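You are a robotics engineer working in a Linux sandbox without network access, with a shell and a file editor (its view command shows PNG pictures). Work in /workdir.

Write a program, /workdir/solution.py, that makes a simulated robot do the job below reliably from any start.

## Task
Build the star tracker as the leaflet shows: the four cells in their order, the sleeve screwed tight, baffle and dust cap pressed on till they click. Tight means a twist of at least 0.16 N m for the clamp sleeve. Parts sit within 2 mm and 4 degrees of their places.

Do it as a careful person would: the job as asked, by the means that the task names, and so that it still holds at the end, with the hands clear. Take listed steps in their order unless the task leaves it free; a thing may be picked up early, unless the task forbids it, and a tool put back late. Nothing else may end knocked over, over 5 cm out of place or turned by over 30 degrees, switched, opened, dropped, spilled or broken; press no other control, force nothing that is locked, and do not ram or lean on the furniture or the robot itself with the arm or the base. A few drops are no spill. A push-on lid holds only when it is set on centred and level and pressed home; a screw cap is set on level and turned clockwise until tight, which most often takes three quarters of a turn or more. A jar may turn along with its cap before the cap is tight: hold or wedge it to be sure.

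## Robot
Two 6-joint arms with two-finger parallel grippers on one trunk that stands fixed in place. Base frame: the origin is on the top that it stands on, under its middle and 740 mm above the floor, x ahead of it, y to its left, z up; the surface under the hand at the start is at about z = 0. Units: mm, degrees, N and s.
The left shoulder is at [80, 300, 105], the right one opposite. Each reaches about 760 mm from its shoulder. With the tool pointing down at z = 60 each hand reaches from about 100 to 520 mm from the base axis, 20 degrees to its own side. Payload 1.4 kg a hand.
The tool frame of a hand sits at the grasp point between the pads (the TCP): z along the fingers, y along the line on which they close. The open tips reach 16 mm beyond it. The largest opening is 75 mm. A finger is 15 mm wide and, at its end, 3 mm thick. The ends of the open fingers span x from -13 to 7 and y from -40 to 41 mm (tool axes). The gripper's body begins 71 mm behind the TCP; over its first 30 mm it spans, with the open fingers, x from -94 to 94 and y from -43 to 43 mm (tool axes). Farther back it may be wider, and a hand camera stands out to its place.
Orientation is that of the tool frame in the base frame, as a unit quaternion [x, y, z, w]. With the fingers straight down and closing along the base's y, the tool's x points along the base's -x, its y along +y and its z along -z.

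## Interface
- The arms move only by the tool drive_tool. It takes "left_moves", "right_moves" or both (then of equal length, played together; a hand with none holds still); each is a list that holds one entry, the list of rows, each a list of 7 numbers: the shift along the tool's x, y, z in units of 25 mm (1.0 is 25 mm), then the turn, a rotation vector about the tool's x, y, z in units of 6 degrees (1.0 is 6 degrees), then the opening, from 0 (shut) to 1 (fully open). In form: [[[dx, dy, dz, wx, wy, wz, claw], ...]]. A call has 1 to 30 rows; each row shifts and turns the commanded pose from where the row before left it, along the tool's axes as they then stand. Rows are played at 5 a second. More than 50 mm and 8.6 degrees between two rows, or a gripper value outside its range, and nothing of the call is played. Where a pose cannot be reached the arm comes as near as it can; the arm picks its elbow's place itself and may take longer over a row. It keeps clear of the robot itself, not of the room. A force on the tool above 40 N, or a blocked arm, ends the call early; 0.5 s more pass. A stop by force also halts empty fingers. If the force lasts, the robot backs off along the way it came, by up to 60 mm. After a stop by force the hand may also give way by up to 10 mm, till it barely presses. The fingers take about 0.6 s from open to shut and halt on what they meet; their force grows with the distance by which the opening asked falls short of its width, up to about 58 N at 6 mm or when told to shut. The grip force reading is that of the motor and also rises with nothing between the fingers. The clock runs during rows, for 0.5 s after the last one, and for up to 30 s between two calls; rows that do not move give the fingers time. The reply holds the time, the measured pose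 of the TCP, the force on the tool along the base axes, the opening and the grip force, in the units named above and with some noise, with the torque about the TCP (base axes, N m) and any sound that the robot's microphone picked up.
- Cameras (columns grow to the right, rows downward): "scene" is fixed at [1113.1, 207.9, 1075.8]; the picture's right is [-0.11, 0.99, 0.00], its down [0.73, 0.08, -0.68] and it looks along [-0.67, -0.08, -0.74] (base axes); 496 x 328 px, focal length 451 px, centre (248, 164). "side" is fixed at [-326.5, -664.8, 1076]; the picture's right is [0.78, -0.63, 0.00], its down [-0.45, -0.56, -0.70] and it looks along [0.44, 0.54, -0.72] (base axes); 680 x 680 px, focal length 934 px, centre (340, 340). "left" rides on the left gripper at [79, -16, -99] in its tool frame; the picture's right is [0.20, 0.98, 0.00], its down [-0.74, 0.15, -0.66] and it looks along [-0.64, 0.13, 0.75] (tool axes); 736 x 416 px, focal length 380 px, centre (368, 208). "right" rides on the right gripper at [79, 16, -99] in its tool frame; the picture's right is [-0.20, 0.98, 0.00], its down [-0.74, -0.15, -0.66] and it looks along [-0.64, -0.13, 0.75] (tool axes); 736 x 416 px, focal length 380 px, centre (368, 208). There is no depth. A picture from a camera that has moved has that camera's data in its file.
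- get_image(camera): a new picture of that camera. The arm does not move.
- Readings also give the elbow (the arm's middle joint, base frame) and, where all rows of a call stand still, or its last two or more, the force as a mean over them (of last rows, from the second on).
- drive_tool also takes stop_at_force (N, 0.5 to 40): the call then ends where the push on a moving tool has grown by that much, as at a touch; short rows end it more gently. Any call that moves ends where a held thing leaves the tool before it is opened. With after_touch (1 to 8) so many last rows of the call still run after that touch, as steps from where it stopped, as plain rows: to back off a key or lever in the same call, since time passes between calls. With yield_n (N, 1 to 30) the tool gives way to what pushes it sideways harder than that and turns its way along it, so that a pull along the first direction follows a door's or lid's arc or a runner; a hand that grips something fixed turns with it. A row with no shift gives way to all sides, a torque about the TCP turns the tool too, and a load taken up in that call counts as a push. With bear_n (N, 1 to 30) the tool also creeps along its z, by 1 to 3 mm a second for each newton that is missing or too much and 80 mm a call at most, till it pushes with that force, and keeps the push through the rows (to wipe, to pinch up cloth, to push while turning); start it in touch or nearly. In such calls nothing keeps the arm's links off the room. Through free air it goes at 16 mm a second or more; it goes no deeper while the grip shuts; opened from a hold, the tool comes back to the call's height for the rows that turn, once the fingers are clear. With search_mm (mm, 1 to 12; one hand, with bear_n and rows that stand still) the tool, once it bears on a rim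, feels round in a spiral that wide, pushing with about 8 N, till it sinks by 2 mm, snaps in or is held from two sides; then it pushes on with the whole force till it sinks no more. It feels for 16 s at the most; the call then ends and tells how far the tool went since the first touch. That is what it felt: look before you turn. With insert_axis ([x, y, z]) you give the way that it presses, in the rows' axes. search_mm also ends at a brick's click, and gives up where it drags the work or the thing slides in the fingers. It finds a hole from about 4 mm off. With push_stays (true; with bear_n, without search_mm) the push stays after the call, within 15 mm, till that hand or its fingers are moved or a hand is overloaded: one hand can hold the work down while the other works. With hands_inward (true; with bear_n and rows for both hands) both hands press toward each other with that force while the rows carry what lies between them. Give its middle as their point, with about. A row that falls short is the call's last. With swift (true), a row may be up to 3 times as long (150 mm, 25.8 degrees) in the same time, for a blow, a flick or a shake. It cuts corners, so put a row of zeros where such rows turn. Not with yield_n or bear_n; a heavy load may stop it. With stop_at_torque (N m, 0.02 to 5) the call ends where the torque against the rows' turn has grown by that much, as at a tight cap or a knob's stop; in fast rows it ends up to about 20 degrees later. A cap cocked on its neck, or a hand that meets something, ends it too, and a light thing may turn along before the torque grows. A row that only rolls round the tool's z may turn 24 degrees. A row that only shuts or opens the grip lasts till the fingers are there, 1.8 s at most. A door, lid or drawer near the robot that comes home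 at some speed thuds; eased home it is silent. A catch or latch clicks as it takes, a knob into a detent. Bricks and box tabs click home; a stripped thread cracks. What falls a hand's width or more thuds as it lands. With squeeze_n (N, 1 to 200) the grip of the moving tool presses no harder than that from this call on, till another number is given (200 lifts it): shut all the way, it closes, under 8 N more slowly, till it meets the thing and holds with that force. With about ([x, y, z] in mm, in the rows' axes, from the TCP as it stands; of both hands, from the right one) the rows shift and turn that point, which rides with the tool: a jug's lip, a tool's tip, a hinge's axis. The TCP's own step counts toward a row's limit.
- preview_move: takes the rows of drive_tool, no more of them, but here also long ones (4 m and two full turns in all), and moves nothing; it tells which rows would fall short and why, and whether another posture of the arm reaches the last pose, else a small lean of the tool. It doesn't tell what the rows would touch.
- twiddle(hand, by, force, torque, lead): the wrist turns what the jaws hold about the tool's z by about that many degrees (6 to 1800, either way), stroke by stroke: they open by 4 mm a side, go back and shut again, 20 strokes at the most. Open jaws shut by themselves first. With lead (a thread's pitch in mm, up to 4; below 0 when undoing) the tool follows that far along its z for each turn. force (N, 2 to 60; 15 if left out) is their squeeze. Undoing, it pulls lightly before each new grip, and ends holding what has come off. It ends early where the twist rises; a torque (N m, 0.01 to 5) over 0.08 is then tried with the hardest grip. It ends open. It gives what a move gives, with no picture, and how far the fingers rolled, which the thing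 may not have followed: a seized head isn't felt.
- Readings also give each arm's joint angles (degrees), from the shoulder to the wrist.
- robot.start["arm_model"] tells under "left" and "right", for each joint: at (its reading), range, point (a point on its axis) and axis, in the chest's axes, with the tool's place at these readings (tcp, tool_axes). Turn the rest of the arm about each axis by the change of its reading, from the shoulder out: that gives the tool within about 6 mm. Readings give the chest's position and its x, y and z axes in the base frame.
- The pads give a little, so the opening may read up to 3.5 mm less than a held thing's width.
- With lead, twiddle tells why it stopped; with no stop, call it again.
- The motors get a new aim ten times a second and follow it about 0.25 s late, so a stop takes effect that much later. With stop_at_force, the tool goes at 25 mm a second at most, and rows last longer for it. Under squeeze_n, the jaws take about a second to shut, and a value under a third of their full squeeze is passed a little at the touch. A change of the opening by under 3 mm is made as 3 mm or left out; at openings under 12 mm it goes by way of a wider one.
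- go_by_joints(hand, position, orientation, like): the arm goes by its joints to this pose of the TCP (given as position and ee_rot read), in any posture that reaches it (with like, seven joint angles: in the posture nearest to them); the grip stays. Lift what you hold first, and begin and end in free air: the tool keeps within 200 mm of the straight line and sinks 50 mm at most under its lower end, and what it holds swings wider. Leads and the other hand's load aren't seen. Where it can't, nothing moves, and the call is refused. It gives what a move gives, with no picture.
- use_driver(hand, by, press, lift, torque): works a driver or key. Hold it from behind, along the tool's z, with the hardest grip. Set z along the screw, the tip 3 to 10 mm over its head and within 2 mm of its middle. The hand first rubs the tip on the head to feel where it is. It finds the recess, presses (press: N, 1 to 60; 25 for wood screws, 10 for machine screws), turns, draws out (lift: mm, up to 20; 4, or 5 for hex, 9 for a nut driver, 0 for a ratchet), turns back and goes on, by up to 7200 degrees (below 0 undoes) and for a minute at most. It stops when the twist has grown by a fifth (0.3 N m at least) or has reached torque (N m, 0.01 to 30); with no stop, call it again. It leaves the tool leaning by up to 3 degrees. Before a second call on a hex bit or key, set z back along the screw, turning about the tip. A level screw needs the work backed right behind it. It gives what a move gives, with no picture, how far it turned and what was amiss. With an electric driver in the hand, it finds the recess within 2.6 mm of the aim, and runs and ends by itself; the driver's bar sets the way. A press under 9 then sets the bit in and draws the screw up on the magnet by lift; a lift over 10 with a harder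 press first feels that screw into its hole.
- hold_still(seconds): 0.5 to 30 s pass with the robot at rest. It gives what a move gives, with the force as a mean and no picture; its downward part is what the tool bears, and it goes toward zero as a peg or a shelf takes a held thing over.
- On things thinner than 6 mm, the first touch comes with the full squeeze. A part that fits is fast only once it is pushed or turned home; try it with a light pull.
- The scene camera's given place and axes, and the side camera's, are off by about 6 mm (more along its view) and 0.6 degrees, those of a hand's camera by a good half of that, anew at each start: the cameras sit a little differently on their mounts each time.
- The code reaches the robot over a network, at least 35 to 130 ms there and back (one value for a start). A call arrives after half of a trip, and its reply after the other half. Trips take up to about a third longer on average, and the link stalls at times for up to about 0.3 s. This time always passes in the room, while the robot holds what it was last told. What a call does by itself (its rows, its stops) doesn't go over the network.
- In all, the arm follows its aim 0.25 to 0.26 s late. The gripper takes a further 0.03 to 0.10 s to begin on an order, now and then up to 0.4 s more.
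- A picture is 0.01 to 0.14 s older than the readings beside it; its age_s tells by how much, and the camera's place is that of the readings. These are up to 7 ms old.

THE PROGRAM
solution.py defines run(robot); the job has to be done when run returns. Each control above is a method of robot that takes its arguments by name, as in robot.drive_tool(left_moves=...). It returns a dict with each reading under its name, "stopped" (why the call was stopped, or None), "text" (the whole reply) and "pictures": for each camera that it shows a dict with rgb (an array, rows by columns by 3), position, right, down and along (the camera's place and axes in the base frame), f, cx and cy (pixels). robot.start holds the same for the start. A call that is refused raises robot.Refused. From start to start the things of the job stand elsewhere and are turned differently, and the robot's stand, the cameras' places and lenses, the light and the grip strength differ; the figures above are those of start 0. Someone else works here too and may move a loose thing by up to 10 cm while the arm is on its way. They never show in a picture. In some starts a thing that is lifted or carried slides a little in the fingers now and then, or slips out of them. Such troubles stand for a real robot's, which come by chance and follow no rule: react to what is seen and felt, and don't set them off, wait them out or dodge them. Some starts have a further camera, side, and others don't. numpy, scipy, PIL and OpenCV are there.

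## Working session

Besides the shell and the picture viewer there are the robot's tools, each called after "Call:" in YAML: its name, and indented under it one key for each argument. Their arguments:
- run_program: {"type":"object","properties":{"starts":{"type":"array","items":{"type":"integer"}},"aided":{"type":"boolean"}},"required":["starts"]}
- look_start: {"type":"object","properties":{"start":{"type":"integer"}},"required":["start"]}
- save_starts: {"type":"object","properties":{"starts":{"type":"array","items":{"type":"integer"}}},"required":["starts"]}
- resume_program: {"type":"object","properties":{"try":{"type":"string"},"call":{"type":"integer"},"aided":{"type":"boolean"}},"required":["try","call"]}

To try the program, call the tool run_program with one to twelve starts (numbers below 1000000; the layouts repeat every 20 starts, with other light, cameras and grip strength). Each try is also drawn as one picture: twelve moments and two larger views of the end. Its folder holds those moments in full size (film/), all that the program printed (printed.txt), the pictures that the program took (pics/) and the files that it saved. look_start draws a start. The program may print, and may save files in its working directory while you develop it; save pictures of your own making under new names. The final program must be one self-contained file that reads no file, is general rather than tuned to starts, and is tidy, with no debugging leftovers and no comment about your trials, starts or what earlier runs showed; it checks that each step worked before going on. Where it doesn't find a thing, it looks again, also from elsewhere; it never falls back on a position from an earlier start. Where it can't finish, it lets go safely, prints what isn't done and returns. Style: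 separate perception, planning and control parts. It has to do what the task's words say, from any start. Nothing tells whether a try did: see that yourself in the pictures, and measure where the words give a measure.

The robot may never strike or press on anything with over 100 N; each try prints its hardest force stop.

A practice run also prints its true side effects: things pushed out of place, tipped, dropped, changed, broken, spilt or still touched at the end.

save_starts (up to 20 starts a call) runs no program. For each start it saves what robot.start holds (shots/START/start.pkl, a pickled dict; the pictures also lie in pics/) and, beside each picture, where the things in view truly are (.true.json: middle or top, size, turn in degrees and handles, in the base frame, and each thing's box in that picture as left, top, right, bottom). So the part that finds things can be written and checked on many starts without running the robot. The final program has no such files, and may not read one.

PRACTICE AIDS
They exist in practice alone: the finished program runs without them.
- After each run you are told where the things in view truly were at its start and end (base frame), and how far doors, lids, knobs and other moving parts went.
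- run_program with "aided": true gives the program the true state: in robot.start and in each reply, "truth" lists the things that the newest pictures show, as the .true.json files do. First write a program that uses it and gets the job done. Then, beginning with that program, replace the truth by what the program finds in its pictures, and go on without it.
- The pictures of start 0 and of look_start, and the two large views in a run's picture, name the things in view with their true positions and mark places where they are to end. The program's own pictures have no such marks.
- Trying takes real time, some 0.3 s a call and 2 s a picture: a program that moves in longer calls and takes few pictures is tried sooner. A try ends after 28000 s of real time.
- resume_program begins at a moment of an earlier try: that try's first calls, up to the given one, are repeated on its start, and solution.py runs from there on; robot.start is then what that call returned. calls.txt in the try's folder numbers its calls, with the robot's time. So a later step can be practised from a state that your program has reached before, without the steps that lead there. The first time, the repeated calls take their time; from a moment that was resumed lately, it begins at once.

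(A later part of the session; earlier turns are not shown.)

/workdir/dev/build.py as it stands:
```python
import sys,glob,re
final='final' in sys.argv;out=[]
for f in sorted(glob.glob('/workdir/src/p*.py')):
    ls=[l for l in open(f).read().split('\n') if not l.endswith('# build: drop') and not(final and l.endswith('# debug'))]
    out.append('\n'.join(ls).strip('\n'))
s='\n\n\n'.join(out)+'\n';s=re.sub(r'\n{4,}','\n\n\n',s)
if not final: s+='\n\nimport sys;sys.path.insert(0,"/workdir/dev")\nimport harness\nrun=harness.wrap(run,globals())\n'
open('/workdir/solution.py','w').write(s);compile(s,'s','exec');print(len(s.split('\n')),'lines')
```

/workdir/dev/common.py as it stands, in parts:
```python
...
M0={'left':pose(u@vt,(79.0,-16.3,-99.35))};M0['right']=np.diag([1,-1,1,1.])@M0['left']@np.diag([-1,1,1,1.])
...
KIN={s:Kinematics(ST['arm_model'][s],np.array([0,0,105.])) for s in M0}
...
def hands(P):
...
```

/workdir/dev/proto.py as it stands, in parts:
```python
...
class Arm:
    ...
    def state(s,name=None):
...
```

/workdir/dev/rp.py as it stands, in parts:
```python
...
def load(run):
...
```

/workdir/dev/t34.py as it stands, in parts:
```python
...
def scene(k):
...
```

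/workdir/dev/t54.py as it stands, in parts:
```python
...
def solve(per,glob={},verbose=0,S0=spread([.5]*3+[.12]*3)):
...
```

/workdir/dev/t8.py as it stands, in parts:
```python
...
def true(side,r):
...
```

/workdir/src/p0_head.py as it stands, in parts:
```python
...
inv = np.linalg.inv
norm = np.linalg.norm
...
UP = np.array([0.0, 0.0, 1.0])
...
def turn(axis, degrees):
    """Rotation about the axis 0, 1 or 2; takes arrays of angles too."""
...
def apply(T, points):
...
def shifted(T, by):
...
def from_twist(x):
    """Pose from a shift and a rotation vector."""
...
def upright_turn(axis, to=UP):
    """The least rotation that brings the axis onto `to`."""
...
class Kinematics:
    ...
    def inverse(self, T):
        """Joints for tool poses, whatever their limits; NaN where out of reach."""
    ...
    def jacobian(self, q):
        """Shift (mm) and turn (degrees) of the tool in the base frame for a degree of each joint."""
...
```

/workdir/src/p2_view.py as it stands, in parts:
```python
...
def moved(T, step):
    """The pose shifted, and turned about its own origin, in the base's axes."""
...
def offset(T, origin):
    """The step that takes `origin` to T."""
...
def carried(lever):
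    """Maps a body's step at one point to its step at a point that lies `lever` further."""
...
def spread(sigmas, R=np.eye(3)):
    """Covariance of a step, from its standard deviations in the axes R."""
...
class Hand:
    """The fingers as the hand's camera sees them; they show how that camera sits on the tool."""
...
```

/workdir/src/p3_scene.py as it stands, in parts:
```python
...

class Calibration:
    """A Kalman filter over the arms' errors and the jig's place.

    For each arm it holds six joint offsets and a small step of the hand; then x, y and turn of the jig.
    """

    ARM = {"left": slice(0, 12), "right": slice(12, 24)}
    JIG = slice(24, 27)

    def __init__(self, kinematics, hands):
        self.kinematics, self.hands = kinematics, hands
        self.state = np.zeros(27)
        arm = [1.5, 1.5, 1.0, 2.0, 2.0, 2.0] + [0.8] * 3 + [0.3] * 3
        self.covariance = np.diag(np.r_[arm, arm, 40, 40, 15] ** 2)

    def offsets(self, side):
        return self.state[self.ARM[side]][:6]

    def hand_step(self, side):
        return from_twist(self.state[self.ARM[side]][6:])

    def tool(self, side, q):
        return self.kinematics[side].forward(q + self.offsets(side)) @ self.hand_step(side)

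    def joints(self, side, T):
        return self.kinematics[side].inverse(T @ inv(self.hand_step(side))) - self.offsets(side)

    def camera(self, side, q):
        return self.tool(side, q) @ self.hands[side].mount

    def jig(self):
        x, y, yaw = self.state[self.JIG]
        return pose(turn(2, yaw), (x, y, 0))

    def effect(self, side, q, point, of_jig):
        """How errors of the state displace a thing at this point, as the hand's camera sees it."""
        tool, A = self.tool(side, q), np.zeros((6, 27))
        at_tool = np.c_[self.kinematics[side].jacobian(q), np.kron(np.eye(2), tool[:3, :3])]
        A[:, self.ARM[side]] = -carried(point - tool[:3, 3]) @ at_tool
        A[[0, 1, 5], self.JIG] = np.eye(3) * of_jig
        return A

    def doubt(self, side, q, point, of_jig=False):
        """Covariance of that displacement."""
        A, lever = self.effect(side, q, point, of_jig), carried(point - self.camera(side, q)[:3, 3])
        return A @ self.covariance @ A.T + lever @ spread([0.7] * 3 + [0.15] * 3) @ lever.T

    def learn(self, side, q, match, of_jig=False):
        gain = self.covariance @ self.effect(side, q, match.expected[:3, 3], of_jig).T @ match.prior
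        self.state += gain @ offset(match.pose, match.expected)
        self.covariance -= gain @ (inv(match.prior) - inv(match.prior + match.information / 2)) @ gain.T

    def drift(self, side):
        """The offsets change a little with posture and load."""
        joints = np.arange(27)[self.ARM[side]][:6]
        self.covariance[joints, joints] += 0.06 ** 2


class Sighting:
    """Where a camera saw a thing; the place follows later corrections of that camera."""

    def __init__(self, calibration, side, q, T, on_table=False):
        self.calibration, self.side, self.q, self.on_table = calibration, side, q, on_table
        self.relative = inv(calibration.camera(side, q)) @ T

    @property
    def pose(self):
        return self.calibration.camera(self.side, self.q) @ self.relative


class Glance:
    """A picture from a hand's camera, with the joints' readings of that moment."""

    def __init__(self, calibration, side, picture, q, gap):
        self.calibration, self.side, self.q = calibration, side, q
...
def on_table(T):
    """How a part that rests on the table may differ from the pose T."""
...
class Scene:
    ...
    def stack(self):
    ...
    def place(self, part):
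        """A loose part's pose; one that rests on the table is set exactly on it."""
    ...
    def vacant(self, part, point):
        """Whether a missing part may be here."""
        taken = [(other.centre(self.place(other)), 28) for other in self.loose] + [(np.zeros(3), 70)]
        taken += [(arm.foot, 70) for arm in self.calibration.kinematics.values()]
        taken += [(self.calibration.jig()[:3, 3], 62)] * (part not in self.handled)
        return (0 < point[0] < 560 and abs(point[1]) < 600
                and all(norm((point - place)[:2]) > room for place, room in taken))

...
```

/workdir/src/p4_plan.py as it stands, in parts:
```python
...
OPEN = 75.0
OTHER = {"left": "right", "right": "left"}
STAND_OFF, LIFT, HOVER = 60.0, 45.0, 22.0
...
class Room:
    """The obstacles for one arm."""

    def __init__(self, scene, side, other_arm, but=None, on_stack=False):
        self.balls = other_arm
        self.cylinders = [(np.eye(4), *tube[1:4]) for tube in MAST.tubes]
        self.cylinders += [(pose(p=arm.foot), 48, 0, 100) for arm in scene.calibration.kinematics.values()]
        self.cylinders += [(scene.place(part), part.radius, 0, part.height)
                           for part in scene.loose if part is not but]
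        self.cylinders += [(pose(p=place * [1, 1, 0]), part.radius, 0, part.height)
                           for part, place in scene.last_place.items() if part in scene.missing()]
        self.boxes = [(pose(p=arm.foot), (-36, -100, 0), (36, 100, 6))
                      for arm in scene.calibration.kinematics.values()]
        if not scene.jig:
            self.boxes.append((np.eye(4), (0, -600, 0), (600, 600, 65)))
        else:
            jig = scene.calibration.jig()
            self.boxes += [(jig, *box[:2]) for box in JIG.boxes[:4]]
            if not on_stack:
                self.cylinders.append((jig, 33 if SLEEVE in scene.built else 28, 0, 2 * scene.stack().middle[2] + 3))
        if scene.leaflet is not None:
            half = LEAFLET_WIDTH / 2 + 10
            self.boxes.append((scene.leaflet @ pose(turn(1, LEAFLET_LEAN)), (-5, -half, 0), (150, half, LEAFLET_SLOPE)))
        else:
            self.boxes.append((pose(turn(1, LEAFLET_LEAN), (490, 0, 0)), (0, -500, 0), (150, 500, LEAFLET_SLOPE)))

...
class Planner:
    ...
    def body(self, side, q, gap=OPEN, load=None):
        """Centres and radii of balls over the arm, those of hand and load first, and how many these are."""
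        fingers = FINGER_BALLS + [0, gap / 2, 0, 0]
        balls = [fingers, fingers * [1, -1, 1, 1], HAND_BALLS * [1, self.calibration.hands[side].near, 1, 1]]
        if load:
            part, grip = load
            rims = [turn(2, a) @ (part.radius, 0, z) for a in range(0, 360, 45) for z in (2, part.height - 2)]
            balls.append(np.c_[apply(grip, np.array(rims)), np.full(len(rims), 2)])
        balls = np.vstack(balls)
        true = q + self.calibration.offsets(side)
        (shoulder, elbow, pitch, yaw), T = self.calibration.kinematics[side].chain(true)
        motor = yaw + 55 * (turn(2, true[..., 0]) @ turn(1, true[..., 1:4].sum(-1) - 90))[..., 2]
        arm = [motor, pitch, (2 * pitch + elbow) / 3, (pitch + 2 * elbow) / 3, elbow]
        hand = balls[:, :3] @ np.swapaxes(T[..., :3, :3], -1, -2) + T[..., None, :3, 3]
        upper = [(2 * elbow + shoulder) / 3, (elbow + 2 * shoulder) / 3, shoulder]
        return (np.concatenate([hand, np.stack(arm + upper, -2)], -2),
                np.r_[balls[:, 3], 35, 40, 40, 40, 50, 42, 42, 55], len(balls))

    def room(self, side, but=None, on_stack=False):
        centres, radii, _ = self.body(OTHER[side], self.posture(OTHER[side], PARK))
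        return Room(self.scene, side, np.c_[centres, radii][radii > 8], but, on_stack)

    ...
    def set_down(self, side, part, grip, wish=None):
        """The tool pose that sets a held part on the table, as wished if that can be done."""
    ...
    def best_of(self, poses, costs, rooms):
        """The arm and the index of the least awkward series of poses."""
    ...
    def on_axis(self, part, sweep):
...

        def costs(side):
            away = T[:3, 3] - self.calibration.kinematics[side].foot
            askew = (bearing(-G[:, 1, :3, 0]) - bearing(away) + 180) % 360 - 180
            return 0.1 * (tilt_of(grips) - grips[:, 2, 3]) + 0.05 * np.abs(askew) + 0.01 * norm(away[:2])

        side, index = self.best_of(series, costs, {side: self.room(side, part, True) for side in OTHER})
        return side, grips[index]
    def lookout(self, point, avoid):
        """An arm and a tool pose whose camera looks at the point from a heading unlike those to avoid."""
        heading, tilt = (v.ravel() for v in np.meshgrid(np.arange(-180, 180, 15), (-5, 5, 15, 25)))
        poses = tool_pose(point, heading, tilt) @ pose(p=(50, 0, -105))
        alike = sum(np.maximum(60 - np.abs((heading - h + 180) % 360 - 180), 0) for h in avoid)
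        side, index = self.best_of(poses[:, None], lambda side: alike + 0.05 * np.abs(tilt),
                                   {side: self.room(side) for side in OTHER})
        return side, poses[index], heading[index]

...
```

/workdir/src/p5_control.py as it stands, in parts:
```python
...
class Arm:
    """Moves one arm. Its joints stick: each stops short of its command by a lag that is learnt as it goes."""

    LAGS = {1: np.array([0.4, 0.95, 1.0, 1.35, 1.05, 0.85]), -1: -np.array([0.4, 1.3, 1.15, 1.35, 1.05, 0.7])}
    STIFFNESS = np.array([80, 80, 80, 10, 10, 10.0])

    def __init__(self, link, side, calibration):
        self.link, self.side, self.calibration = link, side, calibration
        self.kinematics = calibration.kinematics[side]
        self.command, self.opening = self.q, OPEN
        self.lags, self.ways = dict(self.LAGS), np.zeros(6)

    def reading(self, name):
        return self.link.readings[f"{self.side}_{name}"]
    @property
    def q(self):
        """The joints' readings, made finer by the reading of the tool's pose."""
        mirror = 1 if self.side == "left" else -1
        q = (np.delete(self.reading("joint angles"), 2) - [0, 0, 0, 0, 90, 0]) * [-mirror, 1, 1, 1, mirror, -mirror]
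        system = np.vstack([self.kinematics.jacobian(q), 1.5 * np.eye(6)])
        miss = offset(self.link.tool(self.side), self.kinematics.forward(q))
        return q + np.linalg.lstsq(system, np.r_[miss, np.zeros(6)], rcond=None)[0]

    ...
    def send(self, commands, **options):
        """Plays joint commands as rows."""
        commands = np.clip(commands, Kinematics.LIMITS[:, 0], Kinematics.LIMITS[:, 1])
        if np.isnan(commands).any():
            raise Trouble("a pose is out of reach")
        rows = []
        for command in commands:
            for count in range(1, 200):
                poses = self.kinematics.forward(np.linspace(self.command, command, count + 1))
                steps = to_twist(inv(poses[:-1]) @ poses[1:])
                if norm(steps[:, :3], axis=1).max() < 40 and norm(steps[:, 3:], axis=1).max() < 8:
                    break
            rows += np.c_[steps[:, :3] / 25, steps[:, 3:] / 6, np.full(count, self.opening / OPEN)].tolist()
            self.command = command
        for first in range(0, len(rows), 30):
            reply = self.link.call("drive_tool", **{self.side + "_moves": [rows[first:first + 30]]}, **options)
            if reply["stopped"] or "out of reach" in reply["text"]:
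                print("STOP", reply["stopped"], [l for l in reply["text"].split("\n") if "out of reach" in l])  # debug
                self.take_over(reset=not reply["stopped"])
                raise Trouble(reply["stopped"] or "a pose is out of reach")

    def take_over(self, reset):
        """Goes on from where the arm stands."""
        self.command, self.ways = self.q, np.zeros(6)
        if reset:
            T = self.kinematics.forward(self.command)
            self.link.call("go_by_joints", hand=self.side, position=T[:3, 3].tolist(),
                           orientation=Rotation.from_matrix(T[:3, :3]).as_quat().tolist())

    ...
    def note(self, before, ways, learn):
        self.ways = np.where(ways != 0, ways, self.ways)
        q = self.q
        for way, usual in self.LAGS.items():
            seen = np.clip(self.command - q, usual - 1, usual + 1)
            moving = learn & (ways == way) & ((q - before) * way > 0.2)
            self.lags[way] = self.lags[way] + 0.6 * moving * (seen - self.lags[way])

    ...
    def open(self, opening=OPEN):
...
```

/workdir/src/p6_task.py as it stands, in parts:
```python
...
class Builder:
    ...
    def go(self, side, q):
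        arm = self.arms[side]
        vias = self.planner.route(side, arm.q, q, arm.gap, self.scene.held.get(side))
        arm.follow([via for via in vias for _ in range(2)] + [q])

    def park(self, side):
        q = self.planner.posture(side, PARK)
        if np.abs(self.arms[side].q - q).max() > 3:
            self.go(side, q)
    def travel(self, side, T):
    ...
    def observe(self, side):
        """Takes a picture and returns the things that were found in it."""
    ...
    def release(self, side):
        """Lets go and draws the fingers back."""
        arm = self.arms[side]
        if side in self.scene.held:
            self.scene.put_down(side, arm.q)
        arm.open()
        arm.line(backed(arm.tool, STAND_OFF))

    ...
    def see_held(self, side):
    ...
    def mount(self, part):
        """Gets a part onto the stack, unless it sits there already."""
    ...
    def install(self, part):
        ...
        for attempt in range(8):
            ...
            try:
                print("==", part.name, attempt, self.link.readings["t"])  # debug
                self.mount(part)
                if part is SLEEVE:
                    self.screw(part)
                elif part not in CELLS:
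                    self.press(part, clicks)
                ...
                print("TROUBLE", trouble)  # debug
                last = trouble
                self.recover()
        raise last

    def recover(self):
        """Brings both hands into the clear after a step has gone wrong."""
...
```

```bash
cd /workdir
python3 - <<'E'
p='src/p3_scene.py';s=open(p).read()
a=s.index('class Calibration');b=s.index('    def jig(self)')
s=s[:a]+'''class Calibration:
    """A Kalman filter over the arms' errors and the jig's place.

    For each arm it holds six joint offsets, a small step of the hand and one of the foot (which does not turn);
    then x, y and turn of the jig.
    """

    ARM = {"left": slice(0, 17), "right": slice(17, 34)}
    JIG = slice(34, 37)

    def __init__(self, kinematics, hands):
        self.kinematics, self.hands = kinematics, hands
        usual = np.r_[np.zeros(16), -0.8]
        scatter = np.r_[0.7, 0.7, 0.7, 2, 2, 2, 0.8, 0.8, 0.8, 0.4, 0.4, 0.4, 7, 4, 3, 0.4, 0.4]
        self.state = np.r_[usual, usual, 0, 0, 0]
        self.covariance = np.diag(np.r_[scatter, scatter, 40, 40, 15] ** 2)

    def offsets(self, side, q):
        """What the joints' readings lack; the arm sags the more the farther it reaches."""
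        upper, fore, hand = np.sin(np.radians(np.moveaxis(np.cumsum(q[..., 1:4], -1), -1, 0)))
        fore = np.sin(np.radians(q[..., 1] + q[..., 2] + self.kinematics[side].fore_bend))
        sag = np.stack([0 * hand, 0.3 * upper + 2.2 * fore - 1.8, 0 * hand, 0.7 * hand, 0 * hand, 0 * hand], -1)
        return self.state[self.ARM[side]][:6] + sag

    def hand_step(self, side):
        return from_twist(self.state[self.ARM[side]][6:12])

    def foot_step(self, side):
        foot = pose(p=self.kinematics[side].foot)
        return foot @ from_twist(np.r_[self.state[self.ARM[side]][12:], 0]) @ inv(foot)

    def foot(self, side):
        return apply(self.foot_step(side), self.kinematics[side].foot)

    def chain(self, side, q):
        """The true places of the arm's joints, and the tool's true pose."""
        places, T = self.kinematics[side].chain(q + self.offsets(side, q))
        step = self.foot_step(side)
        return [apply(step, place) for place in places], step @ T @ self.hand_step(side)

    def tool(self, side, q):
        return self.chain(side, q)[1]

    def joints(self, side, T):
        q = self.kinematics[side].inverse(inv(self.foot_step(side)) @ T @ inv(self.hand_step(side)))
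        return q - self.offsets(side, q - self.offsets(side, q))

    def camera(self, side, q):
        return self.tool(side, q) @ self.hands[side].mount

'''+s[b:]
s=s.replace("        upper, fore, hand = np.sin(np.radians(np.moveaxis(np.cumsum(q[..., 1:4], -1), -1, 0)))\n        fore = np.sin(np.radians(q[..., 1] + q[..., 2] + self.kinematics[side].fore_bend))\n",
"        leans = np.cumsum(q[..., 1:4], -1) + [0, self.kinematics[side].fore_bend, 0]\n        upper, fore, hand = np.moveaxis(np.sin(np.radians(leans)), -1, 0)\n")
s=s.replace('''np.zeros((6, 27))
        at_tool = np.c_[self.kinematics[side].jacobian(q), np.kron(np.eye(2), tool[:3, :3])]
        A[:, self.ARM[side]] = -carried(point - tool[:3, 3]) @ at_tool
''','''np.zeros((6, len(self.state)))
        at_tool = np.c_[self.kinematics[side].jacobian(q), np.kron(np.eye(2), tool[:3, :3])]
        A[:, self.ARM[side]] = -np.c_[carried(point - tool[:3, 3]) @ at_tool, carried(point - self.foot(side))[:, :5]]
''')
s=s.replace("spread([0.7] * 3 + [0.15] * 3)","spread([0.55] * 3 + [0.13] * 3)")
s=s.replace("np.arange(27)[self","np.arange(len(self.state))[self").replace("0.06 ** 2","0.03 ** 2")
s=s.replace("taken += [(arm.foot, 70) for arm in self.calibration.kinematics.values()]","taken += [(self.calibration.foot(side), 70) for side in self.calibration.ARM]")
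open(p,'w').write(s)

p='src/p4_plan.py';s=open(p).read()
s=s.replace('''        self.cylinders += [(pose(p=arm.foot), 48, 0, 100) for arm in scene.calibration.kinematics.values()]
''','''        feet = [pose(p=scene.calibration.foot(side)) for side in OTHER]
        self.cylinders += [(foot, 48, 0, 100) for foot in feet]
''')
s=s.replace('''        self.boxes = [(pose(p=arm.foot), (-36, -100, 0), (36, 100, 6))
                      for arm in scene.calibration.kinematics.values()]
''','''        self.boxes = [(foot, (-36, -100, 0), (36, 100, 6)) for foot in feet]
''')
s=s.replace('''        true = q + self.calibration.offsets(side)
        (shoulder, elbow, pitch, yaw), T = self.calibration.kinematics[side].chain(true)
        motor = yaw + 55 * (turn(2, true[..., 0]) @ turn(1, true[..., 1:4].sum(-1) - 90))[..., 2]
''','''        (shoulder, elbow, pitch, yaw), T = self.calibration.chain(side, q)
        motor = yaw + 55 * (turn(2, q[..., 0]) @ turn(1, q[..., 1:4].sum(-1) - 90))[..., 2]
''')
s=s.replace("def __init__(self, scene, side, other_arm,","def __init__(self, scene, other_arm,").replace("Room(self.scene, side, np.c_","Room(self.scene, np.c_")
open(p,'w').write(s)

p='src/p5_control.py';s=open(p).read()
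s=s.replace('''    """Moves one arm. Its joints stick: each stops short of its command by a lag that is learnt as it goes."""

    LAGS = {1: np.array([0.4, 0.95, 1.0, 1.35, 1.05, 0.85]), -1: -np.array([0.4, 1.3, 1.15, 1.35, 1.05, 0.7])}
''','''    """Moves one arm. Its joints stick: each stops short of its command by a lag that is learnt as it goes."""

    PLAY = np.array([0.12, 0.03, 0.03, 0.04, 0.12, 0.05])
    LAGS = {1: np.array([0.5, 1.0, 1.05, 1.4, 1.15, 0.9]), -1: -np.array([0.5, 1.35, 1.2, 1.4, 1.15, 0.75])}
''')
s=s.replace('''        self.command, self.opening = self.q, OPEN
''','''        self.command = self.came_from = self.motors
        self.opening = OPEN
''')
s=s.replace('''    def q(self):
        """The joints' readings''','''    def motors(self):
        """The joints' readings''')
s=s.replace('''    @property
    def tool(self):
        return self.calibration.tool''','''    @property
    def q(self):
        """The joints stay behind their motors by the play of the gears."""
        motors = self.motors
        return np.clip(self.came_from, motors - self.PLAY, motors + self.PLAY)

    @property
    def tool(self):
        return self.calibration.tool''')
s=s.replace('''        rows = []
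        for command in commands:''','''        rows, self.came_from = [], self.q
        for command in commands:''')
s=s.replace("self.command, self.ways = self.q, np.zeros(6)","self.command, self.ways = self.motors, np.zeros(6)")
s=s.replace('''        self.ways = np.where(ways != 0, ways, self.ways)
''','''        self.ways, self.came_from = np.where(ways != 0, ways, self.ways), before
''')
open(p,'w').write(s)
E
cd dev; cat > t56.py <<'E'
# replay the EKF on collected sightings
from rp import *
np.set_printoptions(precision=2)
D=pickle.load(open('sag.pkl','rb'))
class M: pass
for run in D:
    H={s:Hand(M0[s]) for s in M0};cal=Calibration(KIN,H);cal.state[cal.JIG]=D[run][-1]['x'][24:27]+[3,3,0];S=[];Z=[]
    for d in D[run]:
        s=d['side'];H[s].mount=d['mount'];q=d['q']-Arm.PLAY*d['ways'];cal.drift(s)
        for name,rel,I,cen in d['obs']:
            C=cal.camera(s,q);T=C@rel;R=np.kron(np.eye(2),C[:3,:3]);I=R@I@R.T;j=name=='jig'
            E=cal.jig() if j else pose(upright_turn(T[:3,2])@T[:3,:3],T[:3,3]*[1,1,0]);m=M();m.expected=E;m.prior=inv((spread([.1]*6) if j else on_table(E))+cal.doubt(s,q,E[:3,3],j));m.information=I
            st=np.linalg.solve(I+m.prior,I@offset(T,E));m.pose=moved(E,st);cal.learn(s,q,m,j);S.append(np.sqrt(st@m.prior@st));Z.append((d['i'],*st[:3]))
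    Z=np.array(Z);k=Z[:,0]>10;print(run,'surprise',np.percentile(S,[50,90,100]),'after survey rms',np.sqrt((Z[k,1:]**2).mean(0)),'max',np.abs(Z[k,1:]).max(0),cal.state[34:])
E
python3 t56.py
```

```text
024_start41 surprise [0.89 2.   2.88] after survey rms [0.54 0.36 0.88] max [2.77 1.08 1.86] [271.88 -81.96  -0.09]
024_start42 surprise [0.7  1.87 2.96] after survey rms [0.53 0.44 0.67] max [1.77 1.57 2.31] [227.12 -32.53  -0.51]
024_start44 surprise [0.59 1.24 2.29] after survey rms [0.33 0.39 1.06] max [0.86 1.13 4.07] [ 279.18 -181.77   -0.1 ]
024_start52 surprise [0.94 1.58 2.36] after survey rms [0.4  0.42 0.72] max [1.24 1.1  1.92] [278.11 -76.97   0.46]
023_start41 surprise [0.81 1.69 2.13] after survey rms [0.45 0.35 0.78] max [1.9  1.32 1.77] [271.59 -81.73  -0.24]
```

```bash
cd /workdir; python3 - <<'E'
p='src/p6_task.py';s=open(p).read()
s=s.replace('''            try:
                print("==", part.name, attempt, self.link.readings["t"])  # debug
                self.mount(part)''','''            try:
                print("==", part.name, attempt, self.link.readings["t"])  # debug
                if attempt:
                    self.recover()
                self.mount(part)''')
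s=s.replace('''                last = trouble
                self.recover()
''','''                last = trouble
''')
s=s.replace('''        arm = self.arms[side]
        self.see_held(side)
        part, grip = self.scene.held[side]
        G = self.planner.set_down(side, part, grip, wish)
        self.travel(side, shifted(G, UP * LIFT))
        self.see_held(side)
''','''        arm = self.arms[side]
        self.observe(side)
        part, grip = self.scene.held[side]
        G = self.planner.set_down(side, part, grip, wish)
        self.travel(side, shifted(G, UP * LIFT))
        self.observe(side)
''')
s=s.replace('''            try:
                if side in self.scene.held:
                    self.set_down(side)''','''            try:
                self.recover()
                if side in self.scene.held:
                    self.set_down(side)''')
open(p,'w').write(s)
p='src/p4_plan.py';s=open(p).read()
s=s.replace('''        side, index = self.best_of(poses[:, None], lambda side: alike + 0.05 * np.abs(tilt),
                                   {side: self.room(side) for side in OTHER})
''','''
        def costs(side):
            return alike + 0.2 * np.abs(tilt) + 0.02 * norm(point - self.calibration.foot(side))

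        side, index = self.best_of(poses[:, None], costs, {side: self.room(side) for side in OTHER})
''')
open(p,'w').write(s)
E
python3 dev/build.py
```

```text
1878 lines
```

Call:
run_program:
  starts: [60,61,62,63,64,65]
  aided: true

```text
start 60: the program ran to its end; ended at 653 s after 429 calls; force stops 0; side effects: st baffle is still touched; picture: runs/025_start60/film.png
truly, at the start (base frame, mm): filter cell middle [162.0, -239.0, 9.0], turned 68.0 degrees; thick lens cell middle [411.0, 64.0, 13.0], turned -98.0 degrees; aperture cell middle [404.0, 205.0, 8.0], turned 122.0 degrees; thin lens cell middle [208.0, -25.0, 10.0], turned -76.0 degrees; clamp sleeve middle [146.0, 56.0, 28.0], turned -169.0 degrees; light baffle middle [321.0, -136.0, 28.0], turned -140.0 degrees; dust cap middle [376.0, 387.0, 12.0], turned 70.0 degrees; leaflet middle [595.0, 230.0, 133.0], turned -100.0 degrees
truly, at the end (base frame, mm): filter cell middle [280.0, 120.0, 66.0], turned 159.0 degrees; thick lens cell middle [281.0, 120.0, 82.0], turned -129.0 degrees; aperture cell middle [281.0, 120.0, 97.0], turned 83.0 degrees; thin lens cell middle [281.0, 120.0, 110.0], turned -74.0 degrees; clamp sleeve middle [280.0, 120.0, 92.0], turned -176.0 degrees; light baffle middle [282.0, 120.0, 175.0], turned -107.0 degrees; dust cap middle [376.0, 387.0, 12.0], turned 70.0 degrees; leaflet middle [595.0, 230.0, 133.0], turned -100.0 degrees
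TROUBLE the jig is not seen
TROUBLE the jig is not seen
TROUBLE the jig is not seen
TROUBLE the jig is not seen
Stopped: the jig is not seen. Not fitted: light baffle, dust cap.
END 652.7 calls 430 pics 82 cpu 80

start 61: the program ran to its end; ended at 692 s after 431 calls; force stops 0; side effects: none; picture: runs/025_start61/film.png
truly, at the start (base frame, mm): filter cell middle [122.0, -138.0, 9.0], turned 106.0 degrees; thick lens cell middle [410.0, -124.0, 13.0], turned -59.0 degrees; aperture cell middle [231.0, 219.0, 8.0], turned -55.0 degrees; thin lens cell middle [284.0, -282.0, 10.0], turned -46.0 degrees; clamp sleeve middle [432.0, 114.0, 28.0], turned -20.0 degrees; light baffle middle [260.0, 55.0, 28.0], turned -70.0 degrees; dust cap middle [316.0, 290.0, 12.0], turned 81.0 degrees; leaflet middle [606.0, -74.0, 133.0], turned -92.0 degrees
truly, at the end (base frame, mm): filter cell middle [280.0, -80.0, 66.0], turned 135.0 degrees; thick lens cell middle [280.0, -81.0, 82.0], turned -45.0 degrees; aperture cell middle [279.0, -81.0, 97.0], turned -86.0 degrees; thin lens cell middle [279.0, -81.0, 110.0], turned 16.0 degrees; clamp sleeve middle [280.0, -80.0, 92.0], turned 49.0 degrees; light baffle middle [280.0, -80.0, 153.0], turned -84.0 degrees; dust cap middle [280.0, -80.0, 186.0], turned -9.0 degrees; sensor housing middle [40.0, 730.0, 35.0], turned -90.0 degrees
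END 692.2 calls 432 pics 74 cpu 82

start 62: the program ran to its end; ended at 642 s after 425 calls; force stops 0; side effects: none; picture: runs/025_start62/film.png
truly, at the start (base frame, mm): filter cell middle [198.0, -377.0, 9.0], turned 132.0 degrees; thick lens cell middle [334.0, -50.0, 13.0], turned -149.0 degrees; aperture cell middle [320.0, 243.0, 8.0], turned 34.0 degrees; thin lens cell middle [103.0, 0.0, 10.0], turned -148.0 degrees; clamp sleeve middle [330.0, 118.0, 28.0], turned 32.0 degrees; light baffle middle [80.0, -95.0, 28.0], turned 88.0 degrees; dust cap middle [164.0, 181.0, 12.0], turned 54.0 degrees; leaflet middle [519.0, -22.0, 133.0], turned -90.0 degrees
truly, at the end (base frame, mm): filter cell middle [230.0, -30.0, 66.0], turned -62.0 degrees; thick lens cell middle [230.0, -30.0, 82.0], turned -120.0 degrees; aperture cell middle [230.0, -29.0, 97.0], turned -11.0 degrees; thin lens cell middle [229.0, -30.0, 110.0], turned -41.0 degrees; clamp sleeve middle [230.0, -30.0, 92.0], turned -53.0 degrees; light baffle middle [230.0, -30.0, 153.0], turned 14.0 degrees; dust cap middle [230.0, -30.0, 186.0], turned 40.0 degrees; sensor housing middle [-10.0, 780.0, 35.0], turned -90.0 degrees
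END 642.0 calls 426 pics 76 cpu 87

start 63: the program ran to its end; ended at 683 s after 449 calls; force stops 0; side effects: none; picture: runs/025_start63/film.png
truly, at the start (base frame, mm): filter cell middle [241.0, -510.0, 9.0], turned 177.0 degrees; thick lens cell middle [157.0, -246.0, 13.0], turned 174.0 degrees; aperture cell middle [391.0, -129.0, 8.0], turned -106.0 degrees; thin lens cell middle [344.0, -262.0, 10.0], turned -167.0 degrees; clamp sleeve middle [190.0, -64.0, 28.0], turned -118.0 degrees; light baffle middle [374.0, -467.0, 28.0], turned -73.0 degrees; dust cap middle [178.0, 80.0, 12.0], turned 131.0 degrees; leaflet middle [541.0, -68.0, 133.0], turned -91.0 degrees
truly, at the end (base frame, mm): filter cell middle [280.0, -130.0, 66.0], turned -137.0 degrees; thick lens cell middle [279.0, -130.0, 82.0], turned -23.0 degrees; aperture cell middle [279.0, -131.0, 97.0], turned -46.0 degrees; thin lens cell middle [279.0, -131.0, 110.0], turned -142.0 degrees; clamp sleeve middle [280.0, -130.0, 92.0], turned -152.0 degrees; light baffle middle [280.0, -130.0, 153.0], turned -17.0 degrees; dust cap middle [280.0, -130.0, 186.0], turned 86.0 degrees
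TROUBLE the jig is not seen
TROUBLE the jig is not seen
TROUBLE the jig is not seen
TROUBLE the jig is not seen
TROUBLE the jig is not seen
END 682.7 calls 450 pics 89 cpu 102

start 64: the program ran to its end; ended at 646 s after 427 calls; force stops 0; side effects: none; picture: runs/025_start64/film.png
truly, at the start (base frame, mm): filter cell middle [287.0, -300.0, 9.0], turned -137.0 degrees; thick lens cell middle [172.0, -283.0, 13.0], turned 168.0 degrees; aperture cell middle [151.0, 29.0, 8.0], turned 69.0 degrees; thin lens cell middle [403.0, -332.0, 10.0], turned -78.0 degrees; clamp sleeve middle [244.0, -76.0, 28.0], turned -163.0 degrees; light baffle middle [383.0, -35.0, 28.0], turned 42.0 degrees; dust cap middle [402.0, 135.0, 12.0], turned -125.0 degrees; leaflet middle [593.0, -273.0, 133.0], turned -81.0 degrees
truly, at the end (base frame, mm): filter cell middle [280.0, -180.0, 66.0], turned -39.0 degrees; thick lens cell middle [280.0, -179.0, 82.0], turned -14.0 degrees; aperture cell middle [280.0, -180.0, 97.0], turned 23.0 degrees; thin lens cell middle [280.0, -180.0, 110.0], turned -50.0 degrees; clamp sleeve middle [280.0, -180.0, 92.0], turned 121.0 degrees; light baffle middle [280.0, -180.0, 153.0], turned 41.0 degrees; dust cap middle [280.0, -180.0, 186.0], turned -140.0 degrees; leaflet middle [593.0, -273.0, 133.0], turned -81.0 degrees
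TROUBLE the filter cell has moved
END 646.2 calls 428 pics 77 cpu 77

start 65: the program ran to its end; ended at 741 s after 493 calls; force stops 0; side effects: none; picture: runs/025_start65/film.png
truly, at the start (base frame, mm): filter cell middle [232.0, 66.0, 9.0], turned -146.0 degrees; thick lens cell middle [95.0, 33.0, 13.0], turned -174.0 degrees; aperture cell middle [413.0, 22.0, 8.0], turned -99.0 degrees; thin lens cell middle [410.0, -115.0, 10.0], turned 25.0 degrees; clamp sleeve middle [134.0, -146.0, 28.0], turned 53.0 degrees; light baffle middle [349.0, -211.0, 28.0], turned 63.0 degrees; dust cap middle [220.0, 192.0, 12.0], turned 80.0 degrees; leaflet middle [598.0, 35.0, 133.0], turned -100.0 degrees
truly, at the end (base frame, mm): filter cell middle [280.0, -80.0, 66.0], turned -163.0 degrees; thick lens cell middle [279.0, -80.0, 82.0], turned -73.0 degrees; aperture cell middle [279.0, -81.0, 97.0], turned -116.0 degrees; thin lens cell middle [279.0, -81.0, 110.0], turned 41.0 degrees; clamp sleeve middle [280.0, -80.0, 92.0], turned 174.0 degrees; light baffle middle [280.0, -80.0, 153.0], turned 94.0 degrees; dust cap middle [280.0, -80.0, 186.0], turned 50.0 degrees; sensor housing middle [40.0, 730.0, 35.0], turned -90.0 degrees
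TROUBLE the filter cell has moved
END 741.2 calls 494 pics 87 cpu 81
```

```bash
cd /workdir; ls runs | tail -20; wc -l src/*.py; cat runs/025_start60/out.txt | tail -80
```

```text
021_start32
021_start33
021_start34
021_start35
021_start36
021_start37
021_start38
021_start39
022_start38
023_start41
024_start41
024_start42
024_start44
024_start52
025_start60
025_start61
025_start62
025_start63
025_start64
025_start65
  153 src/p0_head.py
  187 src/p1_things.py
  316 src/p2_view.py
  373 src/p3_scene.py
  334 src/p4_plan.py
  170 src/p5_control.py
  346 src/p6_task.py
 1879 total
   jig [n52 sight0.09 e0.81 c0.99 s1.4]
TROUBLE the jig is not seen
== light baffle 3 604.2
  pic 67 call 383 right
     TRUE light baffle [280.0, 120.0, 181.0] tilt 0 z [153.0, 209.0]
   held [n197 sight0.88 e0.89 c0.97 s0.1]
   jig [n46 sight0.08 e0.76 c0.99 s1.2]
  pic 68 call 385 right
     TRUE light baffle [279.0, 117.0, 168.0] tilt 2 z [139.0, 197.0]
   held [n197 sight0.88 e0.88 c0.97 s0.1]
   jig [n68 sight0.14 e0.75 c0.97 s1.8]
   miss 135.5 [-1.5 -3.3  4.4] 2.2 grip [  28.4   -0.3   63.    40.2 -146.2  -10.5]
  pic 69 call 390 right
     TRUE light baffle [280.0, 119.0, 163.0] tilt 1 z [134.0, 192.0]
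   held [n197 sight0.88 e0.89 c0.97 s0.2]
   jig [n68 sight0.15 e0.46 c0.98 s2.7]
   miss 135.5 [-1.5 -1.2 -3.3] 0.7 grip [  28.3   -0.3   63.1   40.2 -146.3  -10.5]
  pic 70 call 395 right
     TRUE light baffle [281.0, 121.0, 168.0] tilt 2 z [138.0, 197.0]
   held [n197 sight0.88 e0.90 c0.97 s0.2]
   jig [n68 sight0.13 e0.72 c1.00 s1.2]
   miss 135.5 [1.8 2.2 3.2] 2.1 grip [  28.3   -0.3   63.1   40.2 -146.3  -10.5]
  pic 71 call 400 right
     TRUE light baffle [280.0, 119.0, 164.0] tilt 2 z [135.0, 193.0]
   held [n197 sight0.88 e0.89 c0.97 s0.2]
   jig [n65 sight0.15 e0.63 c0.97 s3.0]
   miss 135.5 [-1.4 -1.6 -2.9] 1.6 grip [  28.3   -0.3   63.1   40.2 -146.4  -10.5]
  pic 72 call 405 right
     TRUE light baffle [281.0, 120.0, 166.0] tilt 3 z [136.0, 195.0]
   held [n197 sight0.88 e0.88 c0.97 s0.2]
   jig [n69 sight0.13 e0.71 c0.98 s2.3]
   miss 135.5 [1.8 1.8 0.9] 2.3 grip [  28.3   -0.3   63.1   40.2 -146.4  -10.4]
  pic 73 call 410 right
     TRUE light baffle [279.0, 118.0, 166.0] tilt 1 z [138.0, 195.0]
   held [n196 sight0.88 e0.88 c0.97 s0.2]
   jig [n72 sight0.16 e0.47 c0.97 s2.6]
   miss 135.5 [-2.2 -2.6 -1.8] 0.5 grip [  28.3   -0.3   63.1   40.2 -146.4  -10.5]
TROUBLE the hand does not settle over the stack
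== light baffle 4 640.4
  pic 74 call 416 right
     TRUE light baffle [282.0, 122.0, 187.0] tilt 1 z [158.0, 215.0]
   held [n197 sight0.88 e0.88 c0.97 s0.2]
   jig [n24 sight0.04 e0.92 c1.00 s2.0]
  pic 75 call 418 right
     TRUE light baffle [282.0, 121.0, 181.0] tilt 0 z [153.0, 209.0]
   held [n197 sight0.88 e0.91 c0.97 s0.2]
   jig [n38 sight0.07 e0.76 c0.99 s1.1]
TROUBLE the jig is not seen
== light baffle 5 643.3
  pic 76 call 419 right
   held [n197 sight0.88 e0.91 c0.97 s0.2]
   jig [n37 sight0.06 e0.84 c0.99 s1.1]
  pic 77 call 421 right
   held [n197 sight0.88 e0.91 c0.97 s0.2]
   jig [n38 sight0.07 e0.76 c0.99 s0.9]
TROUBLE the jig is not seen
== light baffle 6 645.8
  pic 78 call 423 right
     TRUE light baffle [283.0, 122.0, 189.0] tilt 1 z [160.0, 217.0]
   held [n197 sight0.88 e0.89 c0.97 s0.2]
   jig [n21 sight0.03 e0.90 c1.00 s1.9]
  pic 79 call 425 right
     TRUE light baffle [281.0, 119.0, 180.0] tilt 0 z [152.0, 209.0]
   held [n197 sight0.88 e0.91 c0.97 s0.2]
   jig [n47 sight0.08 e0.70 c0.98 s1.3]
TROUBLE the jig is not seen
== light baffle 7 649.2
  pic 80 call 427 right
     TRUE light baffle [282.0, 119.0, 187.0] tilt 0 z [159.0, 215.0]
   held [n197 sight0.88 e0.89 c0.97 s0.2]
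   jig [n28 sight0.05 e0.75 c0.99 s1.3]
  pic 81 call 429 right
     TRUE light baffle [282.0, 120.0, 175.0] tilt 1 z [146.0, 204.0]
   held [n197 sight0.88 e0.88 c0.97 s0.3]
   jig [n54 sight0.10 e0.76 c0.99 s0.9]
TROUBLE the jig is not seen
Stopped: the jig is not seen. Not fitted: light baffle, dust cap.
The left hand is not parked: a pose is out of reach.
The right hand is not parked: a pose is out of reach.
END 652.7 calls 430 pics 82 cpu 80
```

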